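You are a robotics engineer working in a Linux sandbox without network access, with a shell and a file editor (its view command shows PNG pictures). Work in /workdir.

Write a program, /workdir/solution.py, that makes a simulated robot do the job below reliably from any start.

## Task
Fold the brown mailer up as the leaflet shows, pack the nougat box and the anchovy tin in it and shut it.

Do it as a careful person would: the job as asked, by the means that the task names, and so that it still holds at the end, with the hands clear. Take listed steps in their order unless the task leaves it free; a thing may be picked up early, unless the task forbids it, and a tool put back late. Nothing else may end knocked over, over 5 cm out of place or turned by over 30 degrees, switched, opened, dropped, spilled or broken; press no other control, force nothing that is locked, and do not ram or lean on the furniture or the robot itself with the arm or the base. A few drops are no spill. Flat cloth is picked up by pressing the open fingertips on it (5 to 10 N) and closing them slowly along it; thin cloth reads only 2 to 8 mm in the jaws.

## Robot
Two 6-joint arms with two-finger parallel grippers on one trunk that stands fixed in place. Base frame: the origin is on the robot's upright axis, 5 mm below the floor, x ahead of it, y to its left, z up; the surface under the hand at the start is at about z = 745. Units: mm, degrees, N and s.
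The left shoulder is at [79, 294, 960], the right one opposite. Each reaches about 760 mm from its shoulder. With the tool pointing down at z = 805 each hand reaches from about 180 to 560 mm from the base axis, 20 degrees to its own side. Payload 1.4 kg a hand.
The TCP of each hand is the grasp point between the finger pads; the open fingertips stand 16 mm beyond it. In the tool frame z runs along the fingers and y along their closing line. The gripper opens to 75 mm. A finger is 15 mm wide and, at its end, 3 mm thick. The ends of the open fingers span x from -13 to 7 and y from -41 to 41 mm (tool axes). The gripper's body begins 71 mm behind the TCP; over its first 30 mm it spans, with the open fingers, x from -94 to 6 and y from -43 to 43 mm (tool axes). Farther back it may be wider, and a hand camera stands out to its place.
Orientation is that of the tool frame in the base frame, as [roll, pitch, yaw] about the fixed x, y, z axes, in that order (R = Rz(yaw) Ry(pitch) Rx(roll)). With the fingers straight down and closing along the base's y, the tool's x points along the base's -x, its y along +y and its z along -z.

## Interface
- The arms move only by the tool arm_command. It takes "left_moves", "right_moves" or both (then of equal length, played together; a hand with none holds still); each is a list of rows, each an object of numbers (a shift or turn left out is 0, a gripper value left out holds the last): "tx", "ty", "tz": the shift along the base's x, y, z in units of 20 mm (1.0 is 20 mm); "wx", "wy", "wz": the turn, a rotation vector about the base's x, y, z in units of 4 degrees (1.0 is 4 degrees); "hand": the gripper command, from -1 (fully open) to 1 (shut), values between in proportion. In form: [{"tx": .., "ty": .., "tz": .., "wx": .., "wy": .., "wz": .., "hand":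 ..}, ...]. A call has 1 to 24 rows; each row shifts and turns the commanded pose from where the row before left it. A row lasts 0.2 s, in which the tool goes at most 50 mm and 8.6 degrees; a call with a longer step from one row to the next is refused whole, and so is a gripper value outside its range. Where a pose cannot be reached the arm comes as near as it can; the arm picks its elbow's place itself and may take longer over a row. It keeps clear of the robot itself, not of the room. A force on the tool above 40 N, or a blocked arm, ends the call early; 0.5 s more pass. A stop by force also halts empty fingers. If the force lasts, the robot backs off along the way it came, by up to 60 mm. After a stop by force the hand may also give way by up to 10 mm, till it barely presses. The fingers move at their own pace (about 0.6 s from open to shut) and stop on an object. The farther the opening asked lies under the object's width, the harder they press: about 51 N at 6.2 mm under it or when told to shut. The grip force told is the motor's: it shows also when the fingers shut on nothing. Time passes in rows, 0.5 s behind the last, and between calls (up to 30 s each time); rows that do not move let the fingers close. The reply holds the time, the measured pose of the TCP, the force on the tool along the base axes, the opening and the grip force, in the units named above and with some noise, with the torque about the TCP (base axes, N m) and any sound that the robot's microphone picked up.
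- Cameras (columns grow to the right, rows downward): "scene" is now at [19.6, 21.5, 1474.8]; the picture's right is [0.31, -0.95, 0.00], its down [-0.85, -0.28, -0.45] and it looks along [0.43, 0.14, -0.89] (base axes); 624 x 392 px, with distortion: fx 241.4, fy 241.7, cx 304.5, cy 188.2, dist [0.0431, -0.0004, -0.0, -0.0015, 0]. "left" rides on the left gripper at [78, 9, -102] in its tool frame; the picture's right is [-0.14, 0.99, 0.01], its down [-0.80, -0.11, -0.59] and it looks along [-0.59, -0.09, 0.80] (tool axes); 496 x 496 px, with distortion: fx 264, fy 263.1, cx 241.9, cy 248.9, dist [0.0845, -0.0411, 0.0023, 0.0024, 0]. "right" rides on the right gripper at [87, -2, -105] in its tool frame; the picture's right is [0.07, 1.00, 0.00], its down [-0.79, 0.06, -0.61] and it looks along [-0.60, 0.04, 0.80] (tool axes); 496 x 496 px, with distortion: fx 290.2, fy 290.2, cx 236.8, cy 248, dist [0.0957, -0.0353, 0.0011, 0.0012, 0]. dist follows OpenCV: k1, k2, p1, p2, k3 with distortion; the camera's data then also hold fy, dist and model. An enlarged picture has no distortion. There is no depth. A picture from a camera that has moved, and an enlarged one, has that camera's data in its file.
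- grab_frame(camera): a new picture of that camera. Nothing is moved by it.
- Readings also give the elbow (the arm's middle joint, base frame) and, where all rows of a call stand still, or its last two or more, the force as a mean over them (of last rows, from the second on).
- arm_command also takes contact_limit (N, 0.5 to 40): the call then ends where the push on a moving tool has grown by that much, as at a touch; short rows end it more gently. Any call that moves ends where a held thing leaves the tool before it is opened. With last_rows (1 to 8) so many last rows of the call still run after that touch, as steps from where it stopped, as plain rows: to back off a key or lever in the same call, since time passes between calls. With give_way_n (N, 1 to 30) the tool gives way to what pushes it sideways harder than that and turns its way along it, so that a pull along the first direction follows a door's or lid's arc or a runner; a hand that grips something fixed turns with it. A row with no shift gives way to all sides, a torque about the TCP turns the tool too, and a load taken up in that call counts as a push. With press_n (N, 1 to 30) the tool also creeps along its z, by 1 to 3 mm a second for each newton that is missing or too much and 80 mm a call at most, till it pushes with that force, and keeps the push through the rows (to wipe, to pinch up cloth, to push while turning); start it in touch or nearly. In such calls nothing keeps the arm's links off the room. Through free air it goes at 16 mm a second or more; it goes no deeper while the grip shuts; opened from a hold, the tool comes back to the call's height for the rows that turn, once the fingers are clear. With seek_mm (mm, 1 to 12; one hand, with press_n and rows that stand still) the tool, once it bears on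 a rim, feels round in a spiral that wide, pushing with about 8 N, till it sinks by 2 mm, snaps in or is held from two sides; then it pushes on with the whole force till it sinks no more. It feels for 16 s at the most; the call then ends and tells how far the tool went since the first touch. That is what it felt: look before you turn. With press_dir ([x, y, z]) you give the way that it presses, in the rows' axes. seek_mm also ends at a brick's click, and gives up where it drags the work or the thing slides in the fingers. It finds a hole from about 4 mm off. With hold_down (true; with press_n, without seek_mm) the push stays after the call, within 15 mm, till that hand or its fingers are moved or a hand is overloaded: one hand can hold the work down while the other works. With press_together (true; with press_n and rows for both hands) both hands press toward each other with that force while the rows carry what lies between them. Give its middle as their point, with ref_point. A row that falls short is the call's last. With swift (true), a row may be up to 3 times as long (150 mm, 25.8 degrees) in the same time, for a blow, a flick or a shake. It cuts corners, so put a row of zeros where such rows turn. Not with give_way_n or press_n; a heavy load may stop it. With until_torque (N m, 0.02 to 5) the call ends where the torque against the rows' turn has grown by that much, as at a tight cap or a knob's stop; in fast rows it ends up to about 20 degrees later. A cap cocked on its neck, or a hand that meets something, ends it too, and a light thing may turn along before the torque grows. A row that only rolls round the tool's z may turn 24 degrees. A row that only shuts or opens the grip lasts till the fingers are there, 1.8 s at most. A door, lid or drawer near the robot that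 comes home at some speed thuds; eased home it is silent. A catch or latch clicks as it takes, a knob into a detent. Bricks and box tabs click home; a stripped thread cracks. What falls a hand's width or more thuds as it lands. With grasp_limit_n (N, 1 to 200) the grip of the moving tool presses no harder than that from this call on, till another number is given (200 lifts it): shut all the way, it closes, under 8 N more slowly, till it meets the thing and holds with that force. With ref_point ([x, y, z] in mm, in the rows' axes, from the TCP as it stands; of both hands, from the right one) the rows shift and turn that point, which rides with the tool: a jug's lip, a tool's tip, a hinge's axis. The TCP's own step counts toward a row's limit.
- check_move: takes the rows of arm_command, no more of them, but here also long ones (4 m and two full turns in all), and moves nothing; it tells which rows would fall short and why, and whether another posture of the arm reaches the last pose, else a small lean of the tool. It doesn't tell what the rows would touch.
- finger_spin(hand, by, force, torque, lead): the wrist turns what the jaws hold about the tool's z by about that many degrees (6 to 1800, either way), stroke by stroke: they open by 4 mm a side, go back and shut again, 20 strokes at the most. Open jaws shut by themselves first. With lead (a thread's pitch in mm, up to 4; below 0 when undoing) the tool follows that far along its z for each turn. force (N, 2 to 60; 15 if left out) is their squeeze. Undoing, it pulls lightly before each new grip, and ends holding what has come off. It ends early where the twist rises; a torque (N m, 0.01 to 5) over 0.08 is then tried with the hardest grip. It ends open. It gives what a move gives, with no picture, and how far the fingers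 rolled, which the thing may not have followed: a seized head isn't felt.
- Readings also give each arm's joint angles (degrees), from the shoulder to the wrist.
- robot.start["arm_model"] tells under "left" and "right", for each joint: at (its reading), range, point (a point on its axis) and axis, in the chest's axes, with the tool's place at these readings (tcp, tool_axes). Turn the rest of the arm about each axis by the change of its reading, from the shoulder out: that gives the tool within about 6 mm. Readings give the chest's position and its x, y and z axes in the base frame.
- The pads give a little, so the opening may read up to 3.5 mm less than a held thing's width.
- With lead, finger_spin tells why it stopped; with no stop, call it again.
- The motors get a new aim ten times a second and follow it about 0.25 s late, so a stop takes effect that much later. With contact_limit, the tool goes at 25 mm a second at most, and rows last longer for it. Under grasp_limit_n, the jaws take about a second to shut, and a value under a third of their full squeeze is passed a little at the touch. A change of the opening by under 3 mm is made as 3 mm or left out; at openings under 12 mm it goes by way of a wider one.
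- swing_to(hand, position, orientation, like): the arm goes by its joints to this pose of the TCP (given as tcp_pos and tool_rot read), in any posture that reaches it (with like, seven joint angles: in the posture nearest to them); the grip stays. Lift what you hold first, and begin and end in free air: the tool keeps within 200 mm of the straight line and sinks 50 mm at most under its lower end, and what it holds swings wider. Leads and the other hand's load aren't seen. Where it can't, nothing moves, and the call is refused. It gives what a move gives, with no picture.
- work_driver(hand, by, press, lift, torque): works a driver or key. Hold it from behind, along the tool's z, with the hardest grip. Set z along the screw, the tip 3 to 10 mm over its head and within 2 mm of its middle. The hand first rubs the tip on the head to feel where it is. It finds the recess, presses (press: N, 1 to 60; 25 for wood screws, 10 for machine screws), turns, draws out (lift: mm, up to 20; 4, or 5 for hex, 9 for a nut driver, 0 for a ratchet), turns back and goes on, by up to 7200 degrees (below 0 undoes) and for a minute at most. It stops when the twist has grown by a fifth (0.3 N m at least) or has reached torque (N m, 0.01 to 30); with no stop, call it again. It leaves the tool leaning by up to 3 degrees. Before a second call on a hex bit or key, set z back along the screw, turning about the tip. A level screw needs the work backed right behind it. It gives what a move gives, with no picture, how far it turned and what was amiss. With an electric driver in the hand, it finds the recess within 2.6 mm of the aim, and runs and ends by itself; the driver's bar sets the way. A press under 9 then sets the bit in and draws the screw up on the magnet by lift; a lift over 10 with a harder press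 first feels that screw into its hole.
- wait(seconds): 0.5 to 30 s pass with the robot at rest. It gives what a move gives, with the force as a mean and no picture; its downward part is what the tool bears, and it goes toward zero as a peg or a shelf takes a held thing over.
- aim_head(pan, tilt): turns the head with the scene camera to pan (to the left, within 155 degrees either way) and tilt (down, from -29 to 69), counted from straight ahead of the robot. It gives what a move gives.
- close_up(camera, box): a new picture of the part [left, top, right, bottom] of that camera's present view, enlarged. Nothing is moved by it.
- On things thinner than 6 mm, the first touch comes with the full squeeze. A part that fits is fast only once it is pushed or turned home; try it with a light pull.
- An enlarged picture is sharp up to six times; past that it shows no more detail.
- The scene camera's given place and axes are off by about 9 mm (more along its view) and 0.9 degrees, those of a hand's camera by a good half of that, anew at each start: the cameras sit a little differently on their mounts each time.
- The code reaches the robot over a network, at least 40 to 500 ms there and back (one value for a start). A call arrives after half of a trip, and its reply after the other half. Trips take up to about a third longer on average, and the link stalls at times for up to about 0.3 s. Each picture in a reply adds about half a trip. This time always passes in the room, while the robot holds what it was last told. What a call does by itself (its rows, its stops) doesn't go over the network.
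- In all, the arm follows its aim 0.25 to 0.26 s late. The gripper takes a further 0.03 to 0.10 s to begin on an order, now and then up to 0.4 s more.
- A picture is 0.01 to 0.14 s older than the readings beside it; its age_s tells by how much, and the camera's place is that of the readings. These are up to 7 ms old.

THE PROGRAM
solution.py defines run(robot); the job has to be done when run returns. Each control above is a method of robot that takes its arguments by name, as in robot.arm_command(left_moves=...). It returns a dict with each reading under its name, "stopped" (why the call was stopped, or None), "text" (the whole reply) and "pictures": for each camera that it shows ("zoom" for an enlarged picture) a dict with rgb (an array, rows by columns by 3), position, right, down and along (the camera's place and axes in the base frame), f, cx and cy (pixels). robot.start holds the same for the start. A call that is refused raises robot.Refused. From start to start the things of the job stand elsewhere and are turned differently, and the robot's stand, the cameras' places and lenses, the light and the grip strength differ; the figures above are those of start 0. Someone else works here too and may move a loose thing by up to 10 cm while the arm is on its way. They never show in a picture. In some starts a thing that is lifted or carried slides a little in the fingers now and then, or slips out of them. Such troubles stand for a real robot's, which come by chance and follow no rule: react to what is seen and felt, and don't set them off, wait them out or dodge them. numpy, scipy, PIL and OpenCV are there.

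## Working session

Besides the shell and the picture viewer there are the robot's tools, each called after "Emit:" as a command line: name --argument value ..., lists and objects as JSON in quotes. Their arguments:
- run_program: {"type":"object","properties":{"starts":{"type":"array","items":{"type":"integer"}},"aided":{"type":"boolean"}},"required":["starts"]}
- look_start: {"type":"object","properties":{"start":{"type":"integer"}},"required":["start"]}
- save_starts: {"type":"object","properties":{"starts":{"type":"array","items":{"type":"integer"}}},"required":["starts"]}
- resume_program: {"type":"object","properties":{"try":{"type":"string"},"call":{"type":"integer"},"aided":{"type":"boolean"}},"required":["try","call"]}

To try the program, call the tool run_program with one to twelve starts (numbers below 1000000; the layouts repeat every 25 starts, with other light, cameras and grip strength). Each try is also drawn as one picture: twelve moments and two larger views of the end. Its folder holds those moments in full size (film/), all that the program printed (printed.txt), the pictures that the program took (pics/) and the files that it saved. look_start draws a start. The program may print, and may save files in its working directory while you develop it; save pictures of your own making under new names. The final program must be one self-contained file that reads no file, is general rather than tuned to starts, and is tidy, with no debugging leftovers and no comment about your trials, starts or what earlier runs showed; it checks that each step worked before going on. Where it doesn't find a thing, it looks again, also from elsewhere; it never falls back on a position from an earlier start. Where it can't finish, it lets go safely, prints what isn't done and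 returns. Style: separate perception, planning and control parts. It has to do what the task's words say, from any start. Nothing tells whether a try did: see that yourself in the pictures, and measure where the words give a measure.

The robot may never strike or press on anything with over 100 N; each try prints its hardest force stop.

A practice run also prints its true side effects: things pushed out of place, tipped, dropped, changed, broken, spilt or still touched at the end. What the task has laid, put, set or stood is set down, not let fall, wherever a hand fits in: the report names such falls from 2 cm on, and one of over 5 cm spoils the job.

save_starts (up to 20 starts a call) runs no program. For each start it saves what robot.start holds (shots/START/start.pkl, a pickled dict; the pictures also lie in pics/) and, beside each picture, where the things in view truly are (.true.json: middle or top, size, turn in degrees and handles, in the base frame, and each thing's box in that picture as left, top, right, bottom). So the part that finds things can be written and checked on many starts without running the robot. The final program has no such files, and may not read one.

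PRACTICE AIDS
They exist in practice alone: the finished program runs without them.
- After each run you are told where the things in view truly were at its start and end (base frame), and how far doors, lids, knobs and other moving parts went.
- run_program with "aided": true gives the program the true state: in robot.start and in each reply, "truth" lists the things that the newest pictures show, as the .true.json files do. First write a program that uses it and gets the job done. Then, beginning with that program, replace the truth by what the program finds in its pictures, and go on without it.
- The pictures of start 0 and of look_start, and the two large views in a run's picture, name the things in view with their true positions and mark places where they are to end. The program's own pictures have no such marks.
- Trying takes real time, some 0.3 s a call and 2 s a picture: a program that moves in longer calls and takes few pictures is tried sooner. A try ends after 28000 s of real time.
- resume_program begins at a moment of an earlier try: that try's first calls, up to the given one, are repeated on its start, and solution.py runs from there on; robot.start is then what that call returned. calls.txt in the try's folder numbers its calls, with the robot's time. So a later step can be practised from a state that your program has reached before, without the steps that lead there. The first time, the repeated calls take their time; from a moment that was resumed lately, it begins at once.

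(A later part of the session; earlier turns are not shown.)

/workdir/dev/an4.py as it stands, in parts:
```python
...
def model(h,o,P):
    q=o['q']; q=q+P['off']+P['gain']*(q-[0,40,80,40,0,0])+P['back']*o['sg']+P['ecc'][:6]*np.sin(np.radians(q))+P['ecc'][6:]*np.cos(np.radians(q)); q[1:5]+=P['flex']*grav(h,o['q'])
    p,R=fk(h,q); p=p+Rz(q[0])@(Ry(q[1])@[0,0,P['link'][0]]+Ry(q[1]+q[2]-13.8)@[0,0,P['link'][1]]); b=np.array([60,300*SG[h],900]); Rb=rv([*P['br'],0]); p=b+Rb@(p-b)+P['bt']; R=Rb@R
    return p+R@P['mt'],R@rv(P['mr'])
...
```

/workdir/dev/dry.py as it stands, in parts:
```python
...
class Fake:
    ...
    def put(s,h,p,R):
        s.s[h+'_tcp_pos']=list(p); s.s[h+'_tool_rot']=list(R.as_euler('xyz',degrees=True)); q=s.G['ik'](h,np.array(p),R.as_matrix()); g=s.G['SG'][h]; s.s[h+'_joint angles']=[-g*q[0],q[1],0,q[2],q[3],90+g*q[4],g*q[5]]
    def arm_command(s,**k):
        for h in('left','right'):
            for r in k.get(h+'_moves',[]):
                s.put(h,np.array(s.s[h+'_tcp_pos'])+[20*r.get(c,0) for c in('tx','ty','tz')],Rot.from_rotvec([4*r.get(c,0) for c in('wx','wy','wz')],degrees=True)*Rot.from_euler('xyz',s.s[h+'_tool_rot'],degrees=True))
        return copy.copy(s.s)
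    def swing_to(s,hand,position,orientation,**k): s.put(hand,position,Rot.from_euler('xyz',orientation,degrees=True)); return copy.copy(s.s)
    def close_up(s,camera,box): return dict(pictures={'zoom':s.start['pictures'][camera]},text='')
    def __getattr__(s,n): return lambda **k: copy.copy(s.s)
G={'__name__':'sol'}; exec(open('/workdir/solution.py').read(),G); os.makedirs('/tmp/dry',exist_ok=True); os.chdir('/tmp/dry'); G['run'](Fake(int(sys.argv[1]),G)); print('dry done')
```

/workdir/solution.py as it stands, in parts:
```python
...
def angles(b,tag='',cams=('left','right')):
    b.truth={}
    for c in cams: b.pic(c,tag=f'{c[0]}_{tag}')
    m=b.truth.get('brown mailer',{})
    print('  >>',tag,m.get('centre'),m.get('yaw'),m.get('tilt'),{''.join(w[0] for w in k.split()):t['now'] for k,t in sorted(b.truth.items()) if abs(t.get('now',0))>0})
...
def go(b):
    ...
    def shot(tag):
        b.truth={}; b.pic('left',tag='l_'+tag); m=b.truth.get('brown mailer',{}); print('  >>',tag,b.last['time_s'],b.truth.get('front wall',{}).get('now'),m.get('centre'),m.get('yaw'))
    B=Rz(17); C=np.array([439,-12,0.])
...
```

View /workdir/dev/m.png

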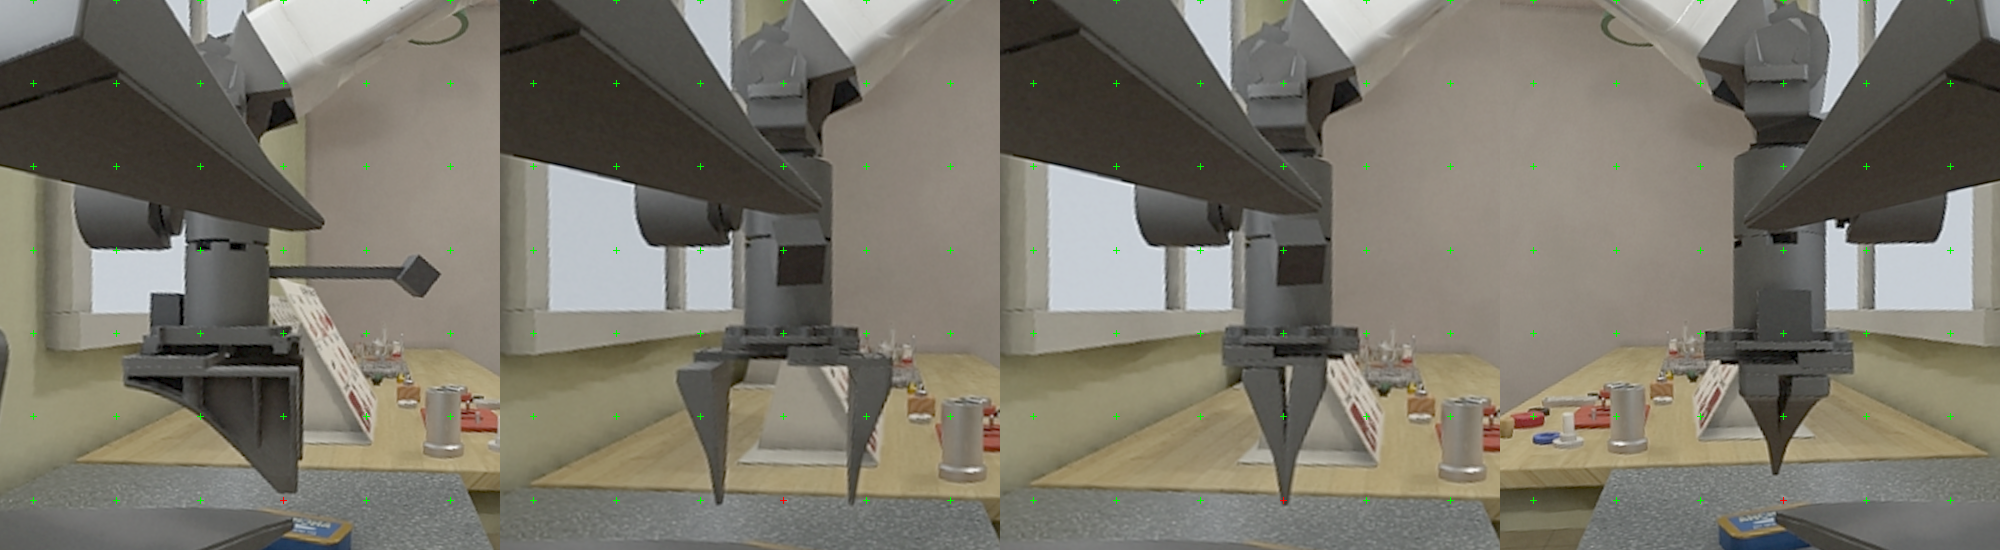

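```bash
mkdir -p /workdir/src && cd /workdir && cat > src/a_geometry.py <<'E'
"""Folds the brown mailer, packs the nougat box and the anchovy tin in it and shuts it.

Lengths are in mm, angles in degrees, forces in N and torques in N m.
The parts are: geometry and models, perception, planning, control, and the job itself.
"""
from dataclasses import dataclass, field, replace

import cv2
import numpy as np
from scipy import ndimage
from scipy.optimize import least_squares
from scipy.spatial.transform import Rotation

# ======================================================================================
# Geometry and models
# ======================================================================================

X, Y, Z = np.eye(3)
DOWN = np.diag([-1.0, 1.0, -1.0])
SIDE = {"left": 1, "right": -1}


def vec(*values):
    return np.array(values, float)


def unit(v):
    return np.asarray(v, float) / np.linalg.norm(v)


def sin(angle):
    return np.sin(np.radians(angle))


def cos(angle):
    return np.cos(np.radians(angle))


def atan2(y, x):
    return np.degrees(np.arctan2(y, x))


def wrap(angle, period=360):
    return (angle + period / 2) % period - period / 2


def heading(angle):
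    return vec(cos(angle), sin(angle), 0)


def rot(vector):
    """The rotation matrix of a rotation vector."""
    return cv2.Rodrigues(np.radians(np.asarray(vector, float)))[0]


def rotvec(matrix):
    return np.degrees(Rotation.from_matrix(matrix).as_rotvec())


def tool_frame(along, closing):
    """The tool's axes for fingers that point along one direction and close along another."""
    return np.column_stack([np.cross(closing, along), closing, along])


# --- The arm: yaw, shoulder, elbow, wrist pitch, wrist swing, roll.

JOINT_LOW = vec(-140, -88, 20, -88, -88, -118)
JOINT_HIGH = vec(140, 118, 175, 88, 88, 118)
JOINT_STIFFNESS = vec(80, 80, 80, 10, 10, 10)  # N m per radian
JOINT_FRICTION = vec(0.36, 1.2, 0.85, 0.65, 0.65, 0.53)  # how far a joint trails its command
JOINT_SAG = vec(0, 0.2, 0.2, 0, 0, 0)
FINGERTIP = vec(0, 0, 16)  # from the TCP, in tool axes


def shoulder(hand):
    return vec(60, 300 * SIDE[hand], 960)


def arm_chain(hand, q):
    """The TCP's place and axes, and each joint's place and axis."""
    links = ((Z, 0, vec(20, 0, 0)), (Y, 0, vec(0, 0, 264)), (Y, -90, vec(245, 0, 60)),
             (Y, -90, vec(0, 0, -74)), (X, 0, vec(0, 0, 0)), (Z, 0, vec(-44, 0, -166.3)))
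    p, R, joints = shoulder(hand), np.eye(3), []
    for angle, (axis, zero, link) in zip(q, links):
        joints.append((p, R @ axis))
        R = R @ rot(axis * (angle + zero))
        p = p + R @ link
    return p, R @ DOWN, joints


def forward(hand, q):
    return arm_chain(hand, q)[:2]


def inverse(hand, p, R):
    wrist = p - R @ vec(44, 0, 166.3) - shoulder(hand)
    yaw = atan2(wrist[1], wrist[0])
    back = rot(-yaw * Z)
    m = back @ R @ DOWN
    pitch, roll = atan2(m[0, 2], m[2, 2]), atan2(m[1, 0], m[1, 1])
    swing = atan2(-m[1, 2], np.hypot(m[1, 0], m[1, 1]))
    out, _, up = back @ wrist + rot(pitch * Y) @ vec(0, 0, 74) - vec(20, 0, 0)
    upper, fore = 264, np.hypot(245, 60)
    bend = np.degrees(np.arccos(np.clip((out**2 + up**2 - upper**2 - fore**2) / (2 * upper * fore), -1, 1)))
    lift = atan2(out, up) - atan2(fore * sin(bend), upper + fore * cos(bend))
    elbow = bend + atan2(60, 245)
    return vec(yaw, lift, elbow, pitch + 180 - lift - elbow, swing, roll)


def jacobian(hand, q):
    """Its transpose turns a force and torque at the fingertips into joint torques."""
    p, R, joints = arm_chain(hand, q)
    tip = p + R @ FINGERTIP
    return np.array([np.r_[np.cross(axis, tip - at) / 1000, axis] for at, axis in joints]).T


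@dataclass
class ArmModel:
    """Where the fingertips truly are for given motor readings."""
    hand: str
    offsets: np.ndarray = field(default_factory=lambda: np.zeros(6))
    shift: np.ndarray = field(default_factory=lambda: np.zeros(3))
    flex: np.ndarray = field(default_factory=lambda: np.zeros(4))

    def joint_error(self, q):
        pitch = q[1] + q[2] + q[3]
        wrist = sin(pitch) * (74 + 90 * cos(q[4]))
        fore = 479 * sin(q[1] + q[2] - 13.8) + wrist
        weight = vec((792 * sin(q[1]) + fore) / 1000, fore / 500, wrist / 160, cos(pitch) * sin(q[4]))
        return self.offsets + np.r_[0, self.flex * weight, 0]

    def pose(self, q):
        p, R = forward(self.hand, q + self.joint_error(q))
        return p + self.shift + R @ FINGERTIP, R

    def joints(self, p, R, margin=1.5):
        """The readings that put the fingertips there, or None if that is out of reach."""
        true = inverse(self.hand, p - self.shift - R @ FINGERTIP, R)
        q = true - self.offsets
        for _ in range(2):
            q = true - self.joint_error(q)
        within = np.all(q > JOINT_LOW + margin) and np.all(q < JOINT_HIGH - margin)
        return q if within and np.linalg.norm(self.pose(q)[0] - p) < 1 else None


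# --- The mailer. In the flat blank x runs along the box and y toward the lid.

CARD = 3.0


@dataclass
class Panel:
    parent: str
    crease: np.ndarray  # a point on the crease that joins it to its parent
    outward: np.ndarray
    outline: np.ndarray

    @property
    def axis(self):
        return np.cross(self.outward, Z)


def mailer_panels():
    def panel(parent, crease, outward, outline, mirror=(1, 1)):
        flip = vec(*mirror, 1)
        points = np.array([(x, y, 0.0) for x, y in outline]) * flip
        return Panel(parent, vec(*crease, 0) * flip, outward * flip, points[::mirror[0] * mirror[1]])

    def both_x(half):
        return half + [(-x, y) for x, y in reversed(half) if x]

    def both_y(half):
        return half + [(x, -y) for x, y in reversed(half)]

    notch = [(11 * cos(a), 115 - 11 * sin(a)) for a in (0, 30, 60, 90)]
    corner = [(53.1 + 24 * cos(a), 250.3 + 24 * sin(a)) for a in (0, 22.5, 45, 67.5, 90)]
    ear = [(90, 57.2), (136, 57.2), (139, 61), (139, 97.3), (115, 111.1), (90, 113.2)]
    wing = [(81.7, 117.9), (89.7, 119.2), (96, 121.8), (107, 128.8), (116, 137.7), (124, 147.9),
            (133.2, 162), (133.2, 195.1), (81.7, 212.5)]
    inner = both_y([(161, -51), (219, -48.3), (219, -38.5), (221.7, -37.2), (221.7, -20), (219, -18.2)])
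    panels = {
        "base": panel(None, (0, 0), Y, both_x([(93.2, -54), (93.2, 54)])),
        "front wall": panel("base", (0, 54), Y, both_x([(90, 54), (90, 115)] + notch), (1, -1)),
        "back wall": panel("base", (0, 54), Y, both_x([(90, 54), (90, 115)])),
        "lid": panel("back wall", (0, 115), Y, both_x([(81.7, 115), (81.7, 219.7)])),
        "tuck": panel("lid", (0, 219.7), Y, both_x([(77.1, 219.7)] + corner)),
    }
    for side in SIDE:
        mirror = (-SIDE[side], 1)
        panels.update({
            f"{side} front ear": panel("front wall", (90, 85), X, ear, (mirror[0], -1)),
            f"{side} back ear": panel("back wall", (90, 85), X, ear, mirror),
            f"{side} outer wall": panel("base", (93.2, 0), X, both_y([(93.2, -55.3), (154.3, -55.3)]), mirror),
            f"{side} wall top": panel(f"{side} outer wall", (154.3, 0), X, both_y([(154.3, -51.2), (161, -51)]), mirror),
            f"{side} inner wall": panel(f"{side} wall top", (161, 0), X, inner, mirror),
            f"{side} lid wing": panel("lid", (81.7, 165), X, wing, mirror),
        })
    return panels


PANELS = mailer_panels()


@dataclass
class Mailer:
    """The middle of the base panel, its turn on the table and the angle of every crease."""
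    centre: np.ndarray
    yaw: float
    angles: dict = field(default_factory=lambda: dict.fromkeys(PANELS, 0.0))

    @property
    def axes(self):
        return rot(self.yaw * Z)

    def at(self, *point):
        return self.centre + self.axes @ point

    def folded(self, angles):
        return replace(self, angles={**self.angles, **angles})

    def placement(self, name):
        """The turn and shift that take a panel from the flat blank to where it is."""
        panel = PANELS[name]
        if panel.parent is None:
            return self.axes, self.centre
        R, t = self.placement(panel.parent)
        turned = R @ rot(panel.axis * self.angles[name])
        return turned, t + (R - turned) @ panel.crease

    def outline(self, name):
        R, t = self.placement(name)
        return PANELS[name].outline @ R.T + t


E
cat > src/c_planning.py <<'E'
# ======================================================================================
# Planning
# ======================================================================================

class Trouble(Exception):
    """A step could not be done or did not work."""


@dataclass
class Way:
    """A waypoint of the point midway between the fingertips. What is None stays as it was."""
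    p: np.ndarray = None
    R: np.ndarray = None
    force: np.ndarray = None  # what the hand is to exert there
    torque: np.ndarray = None
    width: float = None
    speed: float = 25  # mm a row
    turn: float = 6  # degrees a row
    rows: int = 1
    by_joints: bool = False

    def back(self, distance, **changes):
        return replace(self, p=self.p - distance * self.R[:, 2], **changes)

    def above(self, height, **changes):
        return replace(self, p=self.p + height * Z, **changes)


SLACK = dict(force=np.zeros(3), torque=np.zeros(3))
READY = {"left": vec(290, 350, 950), "right": vec(290, -240, 950)}


@dataclass
class Grip:
    """A hold on a panel's two faces: where the fingertips lie and point in the flat blank."""
    panel: str
    point: tuple
    direction: float
    face: int  # 1 if the tool's y points out of the panel's inner face, else -1

    def way(self, mailer, **details):
        R, t = mailer.placement(self.panel)
        return Way(R @ vec(*self.point, 0) + t, R @ tool_frame(heading(self.direction), self.face * Z), **details)

    def path(self, first, last, force=None, torque=None, start=SLACK, step=5):
        """Carries the panel from one state of the mailer to another while the load changes evenly."""
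        turn = wrap(last.yaw - first.yaw)
        change = {name: last.angles[name] - angle for name, angle in first.angles.items()}
        count = int(max(abs(turn), np.linalg.norm(last.centre - first.centre) / 3, *map(abs, change.values())) / step) + 1
        load = dict(force=np.zeros(3) if force is None else force, torque=np.zeros(3) if torque is None else torque)
        ways = []
        for t in np.arange(1, count + 1) / count:
            state = Mailer(first.centre + t * (last.centre - first.centre), first.yaw + t * turn,
                           {name: angle + t * change[name] for name, angle in first.angles.items()})
            ways.append(self.way(state, **{key: start[key] + t * (load[key] - start[key]) for key in load}))
        return ways


@dataclass
class Span:
    """Open jaws across a flat flap: one finger presses behind its crease, the other takes its edge."""
    pivot: np.ndarray
    outward: np.ndarray
    upright: np.ndarray

    @classmethod
    def across(cls, mailer, name, along=0.0):
        panel = PANELS[name]
        outward = mailer.axes @ panel.outward
        closing = outward * np.sign(outward[1])
        pivot = mailer.at(*(panel.crease - 5 * panel.outward + along * panel.axis + CARD / 2 * Z))
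        return cls(pivot, outward, rot(-10 * closing) @ tool_frame(-Z, closing))

    def way(self, lean, opening, press=0.0, edge_press=0.0, **details):
        turn = rot(np.cross(self.outward, Z) * lean)
        half = turn @ self.outward * opening / 2
        return Way(self.pivot + half, turn @ self.upright, force=-(press + edge_press) * Z,
                   torque=np.cross(half / 1000, (press - edge_press) * Z), **details)

    def swing(self, first, last, opening, press):
        return [self.way(lean, opening, press) for lean in np.linspace(first, last, int(abs(last - first) / 4.5) + 2)[1:]]


E
cat > src/d_control.py <<'E'
# ======================================================================================
# Control
# ======================================================================================

class Arm:
    """Turns waypoints into command rows that allow for the joints' friction and softness."""

    def __init__(self, body, hand):
        self.body, self.hand, self.model = body, hand, ArmModel(hand)
        self.width = body.readings[f"{hand}_grip_width"]
        self.start_from(*self.read_pose())

    def start_from(self, p, R):
        self.command = (p, R)
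        self.aim = inverse(self.hand, p, R)
        self.trend, self.load = np.zeros(6), np.zeros(6)

    def read_pose(self):
        readings = self.body.readings
        return (vec(*readings[f"{self.hand}_tcp_pos"]),
                Rotation.from_euler("xyz", readings[f"{self.hand}_tool_rot"], degrees=True).as_matrix())

    @property
    def joints(self):
        return inverse(self.hand, *self.read_pose())

    @property
    def opening(self):
        return self.body.readings[f"{self.hand}_grip_width"]

    @property
    def here(self):
        return Way(*self.model.pose(self.joints))

    @property
    def goal(self):
        return Way(*self.model.pose(self.aim))

    @property
    def loaded(self):
        return dict(force=self.load[:3], torque=self.load[3:])

    def reach(self, p, R):
        q = self.model.joints(p, R)
        if q is None:
            raise Trouble(f"the {self.hand} hand cannot reach {np.round(p)}")
        return q

    def samples(self, ways):
        """Joint angles, load and opening for each row along the waypoints."""
        samples = []
        (p0, R0), q0, load0, width0 = self.model.pose(self.aim), self.aim, self.load, self.width
        for way in ways:
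            p, R = p0 if way.p is None else way.p, R0 if way.R is None else way.R
            load = np.r_[load0[:3] if way.force is None else way.force, load0[3:] if way.torque is None else way.torque]
            width = width0 if way.width is None else way.width
            q, turn = self.reach(p, R), rotvec(R @ R0.T)
            count = max(way.rows, np.linalg.norm(p - p0) / way.speed, np.linalg.norm(turn) / way.turn,
                        way.by_joints * np.linalg.norm(q - q0) / 7)
            count = int(np.ceil(count))
            for t in np.arange(1, count + 1) / count:
                between = q0 + t * (q - q0) if way.by_joints else self.reach(p0 + t * (p - p0), rot(t * turn) @ R0)
                samples.append((between, load0 + t * (load - load0), width0 + t * (width - width0)))
            p0, R0, q0, load0, width0 = p, R, q, load, width
        return samples

    def row(self, q, load, width):
        self.trend = np.clip(self.trend + (q - self.aim) / 0.12, -1, 1)
        self.aim, self.load, self.width = q, load, width
        lead = JOINT_FRICTION * self.trend - JOINT_SAG + np.degrees(jacobian(self.hand, q).T @ load / JOINT_STIFFNESS)
        p, R = forward(self.hand, np.clip(q + lead, JOINT_LOW + 0.7, JOINT_HIGH - 0.7))
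        shift, turn = p - self.command[0], rotvec(R @ self.command[1].T)
        share = 1 / max(1, np.linalg.norm(shift) / 49, np.linalg.norm(turn) / 8.4)
        shift, turn = share * shift, share * turn
        self.command = (self.command[0] + shift, rot(turn) @ self.command[1])
        values = (*shift / 20, *turn / 4, np.clip(1 - width / 37.5, -1, 1))
        return dict(zip(("tx", "ty", "tz", "wx", "wy", "wz", "hand"), map(float, values)))

    def move(self, *ways, **options):
        self.body.move({self: ways}, **options)

    def insist(self, seconds):
        """Holds the pose, and adds to the load whatever keeps the hand short of it."""
        for _ in range(round(seconds / 1.5)):
            missing = np.radians(self.aim - self.joints) * JOINT_STIFFNESS
            extra = 0.8 * np.linalg.solve(jacobian(self.hand, self.aim).T, missing)
            load = self.load + extra / max(1, np.linalg.norm(extra[:3]) / 4)
            self.move(Way(force=load[:3], torque=load[3:], rows=2), Way(rows=2))


class Body:
    """The robot: its latest readings and its two arms."""

    def __init__(self, robot):
        self.robot, self.readings = robot, robot.start
        self.arms = {hand: Arm(self, hand) for hand in SIDE}

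    def call(self, control, **arguments):
        try:
            reply = getattr(self.robot, control)(**arguments)
        except self.robot.Refused as refusal:
            raise Trouble(f"{control} was refused: {refusal}") from None
        if "left_tcp_pos" in reply:
            self.readings = reply
        return reply

    def wait(self, seconds):
        self.call("wait", seconds=seconds)

    def move(self, plans, **options):
        """Plays the waypoints of one arm or of both together."""
        samples = {arm: arm.samples(ways) for arm, ways in plans.items()}
        length = max(map(len, samples.values()))
        for first in range(0, length, 24):
            rows = {f"{arm.hand}_moves": [arm.row(*s[min(i, len(s) - 1)]) for i in range(first, min(length, first + 24))]
                    for arm, s in samples.items()}
            reply = self.call("arm_command", **rows, **options)
            if reply["stopped"]:
                for arm in plans:
                    arm.start_from(*arm.read_pose())
                raise Trouble(f"the move was stopped: {reply['stopped']}")

    def home(self, arm):
        """Swings to the ready pose, which also makes the commanded pose known exactly."""
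        self.call("swing_to", hand=arm.hand, position=READY[arm.hand].tolist(), orientation=[180, 0, 180])
        arm.start_from(READY[arm.hand], DOWN)


E
cat > src/e_job.py <<'E'
# ======================================================================================
# The job
# ======================================================================================

CREASE_SET = 0.6  # a crease that is held bent for some seconds keeps this share of the bend


class Job:
    def __init__(self, robot):
        self.body = Body(robot)
        self.left, self.right = self.body.arms["left"], self.body.arms["right"]
        self.mailer = None

    # --- Basic moves

    def travel(self, arm, way, height=150):
        """Waypoints through free air to a pose, passing over the work at this height or more."""
        level = self.mailer.centre[2] + height
        start = arm.goal
        return [start.above(max(0, level - start.p[2]), speed=35),
                way.above(max(0, level - way.p[2]), speed=40, by_joints=True), replace(way, speed=30)]

    def rest(self, *arms):
        self.body.move({arm: self.travel(arm, Way(READY[arm.hand], DOWN)) for arm in arms})

    def press(self, arm, way, force=20):
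        arm.move(*self.travel(arm, way.above(15)), replace(way, speed=6), Way(force=-force * Z, rows=4))

    def lift_off(self, arm):
        arm.move(Way(rows=4, **SLACK), arm.goal.above(15, speed=8))

    def take(self, arm, grip, opening=55, approach=45):
        """Closes the jaws on a panel's faces."""
        way = grip.way(self.mailer, width=opening, **SLACK)
        arm.move(way.back(approach), replace(way, speed=12), Way(width=0, rows=5), Way(rows=3), grasp_limit_n=35)
        if not 0.8 < arm.opening < 9:
            raise Trouble(f"the jaws missed the {grip.panel}")

    def carry(self, arm, grip, state, **load):
        state = self.mailer.folded(state) if isinstance(state, dict) else state
        arm.move(*grip.path(self.mailer, state, start=arm.loaded, **load))
        self.mailer = state

    def let_go(self, arm, opening=40, retreat=45):
        arm.move(Way(width=opening, rows=4, **SLACK), Way(rows=2), arm.goal.back(retreat, speed=15))

    def pry_up(self, arm, name, strokes, along=0.0):
        """Raises a flat flap off the table by rocking the spanning jaws about the finger at its crease."""
        span = Span.across(self.mailer, name, along)
        down = span.way(-2.5, 75, width=75)
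        arm.move(*self.travel(arm, down.above(15)), replace(down, speed=5), span.way(-2.5, 75, 16, 4, rows=3), Way())
        angle = 0
        for count, stroke in enumerate(strokes):
            lean, edge_press = (0, 0) if count else (-2.5, 3)
            arm.move(span.way(lean, 60 * cos(angle) + 5, 16, edge_press, width=0), Way(rows=5), grasp_limit_n=10)
            opening = arm.opening
            self.note("pinch", arm)
            arm.move(*span.swing(lean, stroke, opening, 15))
            self.note("stroke", arm, 1)
            self.body.wait(4)
            angle += 0.85 * (CREASE_SET * (angle + stroke) - angle)
            arm.move(*span.swing(stroke, stroke / 2, opening, 12), span.way(stroke / 2, 75, 10, width=75, rows=2),
                     *span.swing(stroke / 2, 0, 75, 10))
        arm.move(Way(rows=3, **SLACK), arm.goal.above(65, speed=15))
        return angle

    # --- The folds

    def raise_front_wall(self):
        arm, name = self.left, "front wall"
        self.pry_up(arm, name, (22, 55, 50), along=35)
        self.note("pried", arm, 1)
        self.mailer.angles[name] = 68
        grip = Grip(name, (-35, -80), 75, 1)
        self.take(arm, grip)
        self.note("taken", arm, 1)
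        self.carry(arm, grip, {name: 143}, force=-11 * Z, torque=0.5 * self.mailer.axes @ PANELS[name].axis)
        self.note("over", arm, 1)
        arm.insist(9)
        self.note("held", arm, 1)
        self.carry(arm, grip, {name: 86})
        self.let_go(arm)
        self.note("done", arm, 2)

    def raise_back_wall(self):
        arm, holder = self.left, self.right
        self.pry_up(arm, "tuck", (22, 55, 50))
        self.note("pried", arm, 1)
        self.press(holder, Way(self.mailer.at(-10, -18, CARD / 2), self.mailer.axes @ rot(-28 * Y) @ DOWN, width=0), 22)
        self.note("holder", holder)
        self.mailer.angles["tuck"] = 55
        grip = Grip("tuck", (0, 247), -75, -1)
        self.take(arm, grip)
        self.note("taken", arm, 1)

        def bend(wall, lid, tuck, pull):
            along_lid = self.mailer.axes @ vec(0, cos(wall + lid), sin(wall + lid))
            self.carry(arm, grip, {"back wall": wall, "lid": lid, "tuck": tuck}, force=pull * along_lid)
            self.note(f"b{wall}", arm, 2)

        bend(8, 2, 55, 8)
        bend(48, 10, 55, 10)
        self.body.wait(5)
        bend(10, -12, 42, 0)
        bend(40, -50, 50, -8)
        bend(90, -70, 25, -7)
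        bend(141, -80, 0, -9)
        arm.insist(9)
        self.note("held", arm, 2)
        bend(85, -48, 0, 0)
        self.let_go(arm)
        self.lift_off(holder)
        self.rest(arm, holder)
        self.note("done", arm, 3)


E
cat > dev/harness.py <<'E'
import pickle, sys, time, traceback
np.set_printoptions(precision=1, suppress=True, linewidth=220)
class Tap:
    """logs all calls"""
    def __init__(s,robot): s.r=robot; s.start=robot.start; s.Refused=robot.Refused; s.log=[]; s.truth={}; s.last=robot.start; s.tag=None; s.dry=hasattr(type(robot),'put')
    def __getattr__(s,n):
        def f(**k):
            r=getattr(s.r,n)(**k); e={a:b for a,b in r.items() if a!='pictures'}; e['call']=n; e['kw']=k
            if 'left_tcp_pos' in r: s.last=r
            for t in r.get('truth',[]) or []: s.truth[t['name'].replace('brown mailer ','')]=t
            if n in('grab_frame','close_up'):
                p=dict(r['pictures']['zoom' if n=='close_up' else k['camera']]); p['cam']=k['camera']; p['tag']=s.tag or f"{k['camera'][0]}#{len(s.log)+1}"; e['pic']=p; e['state']={a:b for a,b in s.last.items() if a not in('pictures','text','truth')}
            if n=='arm_command':
                odd=[l for l in r['text'].split('\n') if l and not l.startswith(('time_s','left_','right_','chest','head','left joints','right joints','stops so far'))]
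                if odd: print('NOTE',len(s.log)+1,str(odd)[:330])
            s.log.append(e); return r
        return f
def proj(p,P):
    P=np.atleast_2d(P)-p['position']; z=P@p['along']; x=P@p['right']/z; y=P@p['down']/z
    return np.c_[p['cx']+p['f']*x,p['cy']+p.get('fy',p['f'])*y]
def short(k): return ''.join(w[0] for w in k.split())
def note(self,tag,arm=None,pics=0):
    t=self.body.robot; s=f'{tag} #{len(t.log)} t{t.last["time_s"]:.0f}'
    if t.dry: return
    if arm is not None:
        h,g=arm.here,arm.goal; s+=f' {arm.hand[0]} e{h.p-g.p}{rotvec(h.R@g.R.T)} F{arm.load[:3]} w{arm.opening}'
    if pics:
        t.truth={}; cams=[arm.hand] if pics==1 else ['left','right']
        for c in cams: t.tag=f'{c[0]}_{tag}'; t.grab_frame(camera=c)
        if pics>2:
            if not hasattr(self,'_sc'): t.tag='scene'; self._sc=t.grab_frame(camera='scene')['pictures']['scene']
            u=proj(self._sc,np.vstack([self.mailer.outline(n) for n in PANELS])); t.tag='s_'+tag
            t.close_up(camera='scene',box=[float(v) for v in (*(u.min(0)-8),*(u.max(0)+8))])
        t.tag=None; m=t.truth.get('brown mailer')
        if m: s+=f" | {m['centre']} {m['yaw']}"+(f" tilt{m['tilt']}" if m['tilt'] else ''); self._m=m
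        s+=' '+' '.join(f"{short(k)}={v['now']:.0f}" for k,v in sorted(t.truth.items()) if abs(v.get('now',0))>=1)
    print(s.replace('  ',' ').replace('[ ','['))
Job.note=note
def aided16(j):
    j.left.model=ArmModel('left',vec(-0.16,-1.94,1.42,-0.75,-0.39,3.55),vec(2.63,5.15,-3.27),vec(1.04,.03,1,.27))
    j.right.model=ArmModel('right',vec(-0.05,-2.28,0.48,-2.08,-2.27,-0.7),vec(-13.45,7.07,-4.2),vec(1.64,-.73,.7,.01))
def sync(j,angles=False):
    t=j.body.robot
    if t.dry: return
    m=j._m; j.mailer.centre=vec(*m['centre'][:2],736.3); j.mailer.yaw=m['yaw']
    if angles:
        for k,v in t.truth.items():
            k={'tuck flap':'tuck'}.get(k,k)
            if k in PANELS and 'now' in v: j.mailer.angles[k]=v['now']
def run(robot):
    so=sys.stdout; sys.stdout=open('out.txt','w'); t=Tap(robot)
    try: go(Job(t))
    except Exception: traceback.print_exc(file=so if t.dry else sys.stdout,limit=-5)
    finally: pickle.dump(t.log,open('log.pkl','wb')); sys.stdout.close(); sys.stdout=so
E
cat > dev/b.sh <<'E'
#!/bin/bash
# build an experiment: dev/b.sh name [start]
cd /workdir; cat src/*.py dev/harness.py dev/exp/$1.py > solution.py; python3 dev/dry2.py ${2:-16}
E
chmod +x dev/b.sh
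sed -e "s/s.G\['ik'\]/s.G['inverse']/; s/s.G\['SG'\]/s.G['SIDE']/; s/G={'__name__':'sol'}; exec(open('\/workdir\/solution.py').read(),G)/sys.path.insert(0,'\/workdir'); import solution; G=vars(solution)/" dev/dry.py > dev/dry2.py
cat > dev/exp/f1.py <<'E'
def go(j):
    aided16(j); b=j.body; L,R=j.left,j.right
    b.call('aim_head',pan=5,tilt=62)
    for a in (L,R): b.home(a)
    j.mailer=Mailer(vec(385,-4,736.3),-90)
    w=Way(vec(465,285,739),rot(5*Z)@rot(-15*Y)@DOWN,width=75)
    L.move(*j.travel(L,w.above(30)),replace(w,speed=8),Way(width=0),Way(rows=6),grasp_limit_n=12); j.note('tin',L)
    w2=Way(vec(480,450,739),rot(-15*Y)@DOWN)
    L.move(L.goal.above(30),w2.above(30),replace(w2,speed=6),Way(width=75),Way(rows=4),w2.above(80))
    goal=Mailer(vec(405,90,736.3),0)
    for k in range(3):
        m=j.mailer; turn=np.clip(wrap(goal.yaw-m.yaw),-50,50); share=turn/wrap(goal.yaw-m.yaw) if abs(turn)>40 else 1; shift=(goal.centre-m.centre)*share
        if abs(turn)<4 and np.linalg.norm(shift)<10: break
        def way(a,t,f,fr=0):
            s=SIDE[a.hand]; d=heading(90*s+(t-.5)*turn); v=shift+np.cross(Z,d)*100*np.radians(turn)
            return Way(m.centre+t*shift+100*d+1.5*Z,rot((t-.5)*turn*.0*Z)@rot(vec(-18*s,-20,0))@DOWN,force=-f*Z+fr*unit(v),width=0)
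        b.move({a:j.travel(a,way(a,0,0).above(15),80)+[replace(way(a,0,0),speed=5),replace(way(a,0,7),rows=3)] for a in(L,R)})
        b.move({a:[way(a,t,7,3) for t in np.linspace(0,1,22)]+[way(a,1,7,3)]*2 for a in(L,R)}); j.note('drag',L); j.note('drag',R)
        b.move({a:[replace(a.here,rows=3,**SLACK),a.here.above(70)] for a in(L,R)})
        j.mailer=Mailer(m.centre+shift,m.yaw+turn); j.note('dragged',L,2); sync(j)
    j.rest(L,R); j.note('station',L,3); sync(j)
    j.raise_front_wall(); sync(j)
    j.raise_back_wall()
    b.wait(30); j.note('later',L,3)
E
dev/b.sh f1
```

```text
Traceback (most recent call last):
  File "/workdir/solution.py", line 613, in run
    try: go(Job(t))
         ~~^^^^^^^^
  File "/workdir/solution.py", line 637, in go
    j.raise_front_wall(); sync(j)
    ~~~~~~~~~~~~~~~~~~^^
  File "/workdir/solution.py", line 520, in raise_front_wall
    self.take(arm, grip)
    ~~~~~~~~~^^^^^^^^^^^
  File "/workdir/solution.py", line 482, in take
    raise Trouble(f"the jaws missed the {grip.panel}")
solution.Trouble: the jaws missed the front wall
dry done
```

```bash
cd /workdir; python3 - <<'E'
s=open('dev/dry2.py').read()
s=s.replace("            for r in k.get(h+'_moves',[]):\n","            for r in k.get(h+'_moves',[]):\n                s.s[h+'_grip_width']=max(55 if k.get('grasp_limit_n',99)<15 else 3,37.5*(1-r.get('hand',1)))\n")
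open('dev/dry2.py','w').write(s)
E
sed -i 's/traceback.print_exc(file=so if t.dry else sys.stdout,limit=-5)/print("EXC",repr(sys.exc_info()[1]),[f"{f.name}:{f.line[:60]}" for f in traceback.extract_tb(sys.exc_info()[2])[1:] if f.name not in("move","samples","reach","<dictcomp>")],file=so if t.dry else sys.stdout)/' dev/harness.py; dev/b.sh f1
```

```text
dry done
```

Emit:
run_program --starts '[16]' --aided true

```text
start 16: the program ran to its end; ended at 259 s after 122 calls; force stops 0; side effects: none; picture: runs/024_start16/film.png
truly, at the start (base frame, mm): brown mailer middle [385.0, -4.0, 736.0], turned -90.0 degrees; nougat box middle [308.0, -323.0, 743.0], turned 109.0 degrees; brown mailer inside top [389.0, -4.0, 738.0], turned -90.0 degrees; anchovy tin middle [465.0, 285.0, 745.0], turned 5.0 degrees; brown mailer right wall top middle [386.0, -162.0, 736.0], turned to -0.0 degrees (shut 90.0, open 0.0); brown mailer right inner wall middle [386.0, -195.0, 736.0], turned to 0.0 degrees (shut 90.0, open 0.0); brown mailer right outer wall middle [385.0, -128.0, 736.0], turned to -0.0 degrees (shut 90.0, open 0.0); brown mailer right front ear middle [302.0, -118.0, 736.0], turned to -0.0 degrees (shut 90.0, open 0.0); brown mailer right back ear middle [468.0, -117.0, 736.0], turned to -0.0 degrees (shut 90.0, open 0.0); brown mailer front wall middle [300.0, -5.0, 736.0], turned to 0.0 degrees (shut 90.0, open 0.0); brown mailer back wall middle [469.0, -4.0, 736.0], turned to -0.0 degrees (shut 90.0, open 0.0); brown mailer right lid wing middle [553.0, -108.0, 736.0], turned to 0.0 degrees (shut 90.0, open 0.0); steel barrel middle [381.0, 660.0, 782.0], turned -66.0 degrees; brown mailer lid middle [552.0, -3.0, 736.0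], turned to -0.0 degrees (shut 90.0, open 0.0); mailer leaflet middle [501.0, -462.0, 867.0], turned -118.0 degrees; brown mailer left front ear middle [301.0, 109.0, 736.0], turned to -0.0 degrees (shut 90.0, open 0.0)
truly, at the end (base frame, mm): brown mailer middle [408.0, 86.0, 736.0], turned -12.0 degrees; nougat box middle [308.0, -323.0, 743.0], turned 109.0 degrees; brown mailer inside top [408.0, 90.0, 738.0], turned -12.0 degrees; anchovy tin middle [573.0, 352.0, 745.0], turned -39.0 degrees; brown mailer tuck flap middle [444.0, 260.0, 868.0], turned to -17.0 degrees (shut 90.0, open 0.0); brown mailer left lid wing middle [333.0, 240.0, 802.0], turned to 0.1 degrees (shut 90.0, open 0.0); brown mailer lid middle [435.0, 219.0, 802.0], turned to 45.4 degrees (shut 90.0, open 0.0); brown mailer left back ear middle [313.0, 189.0, 745.0], turned to 0.1 degrees (shut 90.0, open 0.0); brown mailer back wall middle [424.0, 167.0, 746.0], turned to 18.0 degrees (shut 90.0, open 0.0); brown mailer left wall top middle [253.0, 118.0, 736.0], turned to 0.0 degrees (shut 90.0, open 0.0); mailer leaflet middle [501.0, -462.0, 867.0], turned -118.0 degrees; brown mailer left inner wall middle [220.0, 125.0, 736.0], turned to -0.0 degrees (shut 90.0, open 0.0); brown mailer left outer wall middle [286.0, 111.0, 736.0], turned to 0.1 degrees (shut 90.0, open 0.0); brown mailer right lid wing middle [537.0, 198.0, 802.0], turned to 0.1 degrees (shut 90.0, open 0.0); brown mailer front wall middle [396.0, 30.0, 766.0], turned to 84.5 degrees (shut 90.0, open 0.0); brown mailer left front ear middle [284.0, 52.0, 765.0], turned to -4.5 degrees (shut 90.0, open 0.0)
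truly, parts that move: brown mailer right wall top turns from 90 (shut) to 0 (open) degrees: -0 at the start, -0 to -0 on the way, 0 at the end; brown mailer right inner wall turns from 90 (shut) to 0 (open) degrees: 0 at the start, 0 to 0 on the way, -0 at the end; brown mailer right outer wall turns from 90 (shut) to 0 (open) degrees: -0 at the start, -0 to 0.1 on the way, 0 at the end; brown mailer right front ear turns from 90 (shut) to 0 (open) degrees: -0 at the start, -16.6 to -0 on the way, -4.5 at the end; brown mailer right back ear turns from 90 (shut) to 0 (open) degrees: -0 at the start, -0 to -0 on the way, 0 at the end; brown mailer front wall turns from 90 (shut) to 0 (open) degrees: 0 at the start, 0 to 144 on the way, 84.5 at the end; brown mailer back wall turns from 90 (shut) to 0 (open) degrees: -0 at the start, -0.3 to 51.4 on the way, 18 at the end; brown mailer right lid wing turns from 90 (shut) to 0 (open) degrees: 0 at the start, 0 to 0.1 on the way, 0.1 at the end
```

```bash
cd /workdir; cat $(ls -d runs/*|tail -1)/out.txt
```

```text
tin #4 t14 l e[-1.3 -1.  0.5][0. 0.1 0. ] F[0. 0. 0.] w0.0
drag #7 t29 l e[-2.8 5.4 -0.9][1.1 0. 0.4] F[-2.9 0.7 -7. ] w0.0
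drag #7 t29 r e[0. -4.7 0.6][-0.9 0.2 -0.3] F[2.1 2.1 -7. ] w0.0
dragged #8 t31 l e[13.5 -2.4 6. ][-0.8 -2.8 0.3] F[0. 0. 0.] w0.0 | [394.0, 44.0, 736.0] -52.0 
drag #12 t41 l e[-6.3 4. -1.3][1. 0.8 0.1] F[-3.  0.3 -7. ] w0.0
drag #12 t41 r e[-3.6 0.  0.6][-0.2 1.  0.1] F[2.2 2. -7. ] w0.0
dragged #13 t42 l e[11.3 0.3 5.1][-0.4 -2.7 -0. ] F[0. 0. 0.] w0.0 | [400.0, 88.0, 736.0] -20.0 
drag #17 t51 l e[-2.8 3.9 -1.6][0.8 0.6 0.2] F[-3. -0.4 -7. ] w0.0
drag #17 t51 r e[-11.7 -0.4  0.6][-0.1 2.7 0.8] F[2.9 0.6 -7. ] w0.0
dragged #18 t53 l e[12.4 0.5 6.4][-0.3 -2.9 0.3] F[0. 0. 0.] w0.0 | [403.0, 96.0, 736.0] -10.0 
station #21 t56 l e[1.1 0.2 2.1][-0.1 -0.9 0.4] F[0. 0. 0.] w0.0 | [403.0, 96.0, 736.0] -10.0 
pinch #28 t65 l e[-3.7 -3.6 -0.3][-0.8 0.5 -0.1] F[0.  0. -19.] w59.4
stroke #29 t67 l e[-4.3 -3.2 -0.8][0.3 0.1 0. ] F[0.  0. -15.] w58.8 | [402.0, 94.0, 736.0] -10.0 fw=25
pinch #33 t75 l e[-3.1 -6.4 0.9][-1.6 0.6 -0.1] F[0.  0. -16.] w55.2
stroke #34 t78 l e[-3.7 -4.9 -0.8][0.5 1.1 -0.2] F[0.  0. -15.] w54.6 | [403.0, 94.0, 736.0] -10.0 fw=59
pinch #38 t89 l e[-2.1 -5.9 0.6][-1.5 0.3 -0.3] F[0.  0. -16.] w52.1
stroke #39 t92 l e[-2.1 -2.8 -2.7][0.7 0. -0.4] F[0.  0. -15.] w49.0 | [403.0, 93.0, 736.0] -10.0 fw=82
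pried #43 t102 l e[3.4 -3.2 -0.7][-0.6 -0.4 0.1] F[0. 0. 0.] w74.5 | [403.0, 94.0, 736.0] -10.0 fw=45
taken #45 t108 l e[2.4 8.6 6.9][2.8 -0.9 -0.8] F[0. 0. 0.] w2.8 | [406.0, 110.0, 736.0] -10.0 fw=63
over #47 t112 l e[3.4 2.5 2. ][0.6 0.3 0.6] F[0.  0. -11.] w2.8 | [408.0, 94.0, 736.0] -9.0 fw=141 lfe=-5 rfe=-5
held #54 t120 l e[-4.9 -6.  0.3][-0.6 0.4 -1. ] F[-2.8 -3.6 -4.7] w2.8 | [401.0, 82.0, 736.0] -11.0 fw=144 lfe=-17 rfe=-17
done #57 t126 l e[4.3 -4.8 1.5][-1. -0.9 -0.2] F[0. 0. 0.] w39.8 | [405.0, 83.0, 736.0] -11.0 fw=85 lfe=-4 rfe=-4
pinch #62 t134 l e[-2.3 3.1 -3.5][1. 0.5 0.1] F[0.  0. -19.] w56.6
stroke #63 t137 l e[-1.4 5.5 -3.5][0.5 0.3 0. ] F[0.  0. -15.] w52.9 | [406.0, 88.0, 736.0] -11.0 fw=85 tf=25
pinch #67 t145 l e[-1.  4.6 -3. ][1.3 0. 0.4] F[0.  0. -16.] w51.8
stroke #68 t148 l e[1.7 4.7 -2.6][-0.6 0.3 0.9] F[0.  0. -15.] w50.7 | [406.0, 87.0, 736.0] -11.0 fw=85 tf=64
pinch #72 t159 l e[-0.4 6.1 -3.1][1.6 0.3 0.6] F[0.  0. -16.] w49.3
stroke #73 t162 l e[0.5 1.9 -4.4][-0.9 0.5 0.5] F[0.  0. -15.] w41.4 | [407.0, 88.0, 736.0] -11.0 fw=85 tf=86
pried #77 t172 l e[5.8 1.6 1.3][0.2 -1.  0.1] F[0. 0. 0.] w75.0 | [406.0, 84.0, 736.0] -11.0 fw=84 tf=48
holder #80 t178 r e[-5.5 -0.7 -1.2][-0.7 0.4 0.6] F[0.  0. -22.] w0.0
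taken #81 t184 l e[1.2 0.5 0.3][0.3 0.1 0.1] F[0. 0. 0.] w2.2 | [406.0, 84.0, 736.0] -11.0 fw=84 lfe=-4 l=1 rfe=-4 tf=54
b8 #83 t185 l e[2.4 7. -6.9][-2.  0.4 0.7] F[1.5 7.7 1.4] w2.2 | [406.0, 84.0, 736.0] -11.0 bw=6 fw=84 lfe=-4 l=4 rfe=-4 tf=52
b48 #86 t188 l e[5. 1.5 7. ][-0.3 -0.8 -0.4] F[1. 5.2 8.5] w2.2 | [408.0, 87.0, 737.0] -12.0 bw=51 fw=84 lfe=-4 l=9 rfe=-4 tf=51
b10 #90 t197 l e[2.3 7.7 -5.7][3. 0.2 0.3] F[0. 0. 0.] w2.2 | [408.0, 89.0, 736.0] -11.0 bw=4 fw=84 lfe=-4 l=-4 rfe=-4 tf=42
b40 #93 t200 l e[5.5 15.1 1.6][2.7 -1.  0.7] F[-1.5 -7.7 1.4] w2.5 | [408.0, 89.0, 736.0] -11.0 bw=10 fw=84 lfe=-4 l=-4 rfe=-4 tf=38
b90 #96 t203 l e[11.4 20.5 11.8][2.8 -3.  1.3] F[-1.3 -6.5 -2.4] w2.2 | [408.0, 86.0, 736.0] -12.0 bw=35 fw=84 lfe=-4 l=10 rfe=-4 tf=3
b141 #99 t206 l e[3.4 -0.2 -8.9][0.7 -0.8 -1.2] F[-0.8 -4.3 -7.9] w2.2 | [408.0, 85.0, 736.0] -12.0 bw=30 fw=84 lfe=-4 l=89 rfe=-4 tf=-57
held #107 t215 l e[2.1 1.5 -0.7][0.3 -0.5 0.2] F[-4.2 2.9 2. ] w2.2 | [408.0, 85.0, 736.0] -12.0 bw=37 fw=84 lfe=-4 l=80 rfe=-4 tf=-55
b85 #110 t218 l e[5.1 3.1 -3.6][1.8 -0.4 0.5] F[0. 0. 0.] w2.2 | [408.0, 86.0, 736.0] -12.0 bw=22 fw=84 lfe=-4 l=51 rfe=-4 tf=-34
done #115 t227 l e[1.1 -1.2 1.3][0.2 -0.3 0.2] F[0. 0. 0.] w40.3 | [408.0, 86.0, 736.0] -12.0 bw=18 fw=84 lfe=-4 l=45 tf=-17
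later #119 t258 l e[1.1 -1.2 1.3][0.2 -0.3 0.2] F[0. 0. 0.] w40.3 | [408.0, 86.0, 736.0] -12.0 bw=18 fw=84 lfe=-4 l=45 tf=-17
```

```bash
cd /workdir; python3 - <<'E'
import re
s=open('dev/harness.py').read()
s=s.replace("    print(s.replace('  ',' ')","    t.log[-1]['job']=snapshot(self); t.log[-1]['note']=tag\n    print(s.replace('  ',' ')")
s=s.replace("Job.note=note","""Job.note=note
def snapshot(j):
    t=j.body.robot; n=max([i+1 for i,e in enumerate(t.log) if 'left_tcp_pos' in e] or [0])
    return dict(call=n,arms={h:dict({k:getattr(a,k) for k in('command','aim','trend','load','width')},model=vars(a.model).copy()) for h,a in j.body.arms.items()},
        mailer=(j.mailer.centre.copy(),j.mailer.yaw,dict(j.mailer.angles)) if j.mailer else None,extra=pickle.dumps(j.export()) if hasattr(j,'export') else None)
def restore(j):
    S=pickle.loads(RESUME); t=j.body.robot
    for h,a in j.body.arms.items():
        for k,v in S['arms'][h].items(): setattr(a,k,ArmModel(**v) if k=='model' else v)
        if t.dry: t.r.put(h,a.command[0],Rotation.from_matrix(a.command[1]))
    j.mailer=Mailer(*S['mailer'])
    if S.get('extra'): j.adopt(pickle.loads(S['extra']))""")
open('dev/harness.py','w').write(s)
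s=open('src/d_control.py').read()
a=s.index("    def insist"); b=s.index("class Body")
s=s[:a]+'''    def insist(self, direction, rounds, most=16):
        """Holds the pose, and pushes harder along a direction while the hand stays short of it."""
        for _ in range(rounds):
            short = (self.goal.p - self.here.p) @ direction
            extra = np.clip(0.25 * (short - np.clip(short, -3, 1)), -3, min(3, most - self.load[:3] @ direction))
            self.move(Way(force=self.load[:3] + extra * direction, rows=2), Way(rows=2))


'''+s[b:]
open('src/d_control.py','w').write(s)
s=open('src/e_job.py').read()
s=s.replace('''        arm.insist(9)
        self.note("held", arm, 1)
''','''        self.body.wait(8)
''').replace("angles[name] = 68","angles[name] = 56")
s=s.replace('''            self.note("pinch", arm)
''','').replace('''            self.note("stroke", arm, 1)
''','')
a=s.index('        self.note("taken", arm, 1)\n\n        def bend')
s=s[:a]+'''        self.note("tucktaken", arm, 1)
        self.zfold()

    def zfold(self):
        arm, holder = self.left, self.right
        grip = Grip("tuck", (0, 247), -75, -1)

        def bend(wall, lid, tuck, pull, slope=None):
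            slope = wall + lid if slope is None else slope
            along = self.mailer.axes @ vec(0, cos(slope), sin(slope))
            self.carry(arm, grip, {"back wall": wall, "lid": lid, "tuck": tuck}, force=pull * along)
            self.note(f"b{wall}", arm, 1)
            return -along

        bend(8, 2, 55, 8)
        bend(50, 10, 55, 10)
        self.body.wait(5)
        bend(12, -19, 42, 0)
        arm.insist(bend(55, -83, 65, -9, 5), 3)
        self.note("tent", arm, 2)
        bend(95, -85, 35, -6)
        arm.insist(bend(141, -80, 0, -9), 6)
        self.note("held", arm, 2)
        bend(85, -48, 0, 0)
        self.let_go(arm)
        self.lift_off(holder)
        self.rest(arm, holder)
        self.note("zdone", arm, 3)


'''
open('src/e_job.py','w').write(s)
s=open('dev/exp/f1.py').read()
s=s.replace("    w=Way(vec(465,285,739),rot(5*Z)@rot(-15*Y)@DOWN,width=75)\n","""    w=Way(vec(465,285,739),rot(5*Z)@rot(-15*Y)@DOWN,width=75)
    L.move(*j.travel(L,w.above(60)),Way(rows=3)); j.note('tin0',L,1); t=b.robot.truth.get('anchovy tin',dict(centre=[465,285],yaw=5)); print(t)
    w=Way(vec(*t['centre'][:2],739),rot(t['yaw']*Z)@rot(-15*Y)@DOWN,width=75)
""").replace("*j.travel(L,w.above(30))","w.above(30)").replace(",7,3)",",7,4.5)")
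open('dev/exp/f1.py','w').write(s)
E
cat > dev/b.sh <<'E'
#!/bin/bash
# build an experiment: dev/b.sh name [run-number note-tag]
cd /workdir; cat src/*.py dev/harness.py dev/exp/$1.py > solution.py
S=16
if [ -n "$2" ]; then S=$(ls -d runs/$2* | sed 's/.*start//'); python3 - $2 $3 <<'P'
import sys,glob,pickle
d=glob.glob(f'runs/{sys.argv[1]}*')[0]; L=pickle.load(open(d+'/log.pkl','rb')); e=[e for e in L if e.get('note')==sys.argv[2]][-1]
n=len(open(d+'/calls.txt').read().strip().split('\n')); last=int(open(d+'/calls.txt').read().strip().split('\n')[-1].split()[0])
open('solution.py','a').write(f"RESUME={pickle.dumps(e['job'])!r}\n"); print('resume',d[5:],e['job']['call']+last-len(L))
P
fi
python3 dev/dry2.py $((S%25))
E
dev/b.sh f1
```

```text
EXC Trouble('the left hand cannot reach [358.  -3. 794.]') ['go:j.raise_front_wall(); sync(j)', 'raise_front_wall:self.take(arm, grip)', 'take:arm.move(way.back(approach), replace(way, speed=12), Way(wid']
dry done
```

```bash
cd /workdir; sed -i 's/angles\[name\] = 56/angles[name] = 62/; s/(-35, -80), 75, 1/(-35, -80), 68, 1/' src/e_job.py; dev/b.sh f1
```

```text
dry done
```

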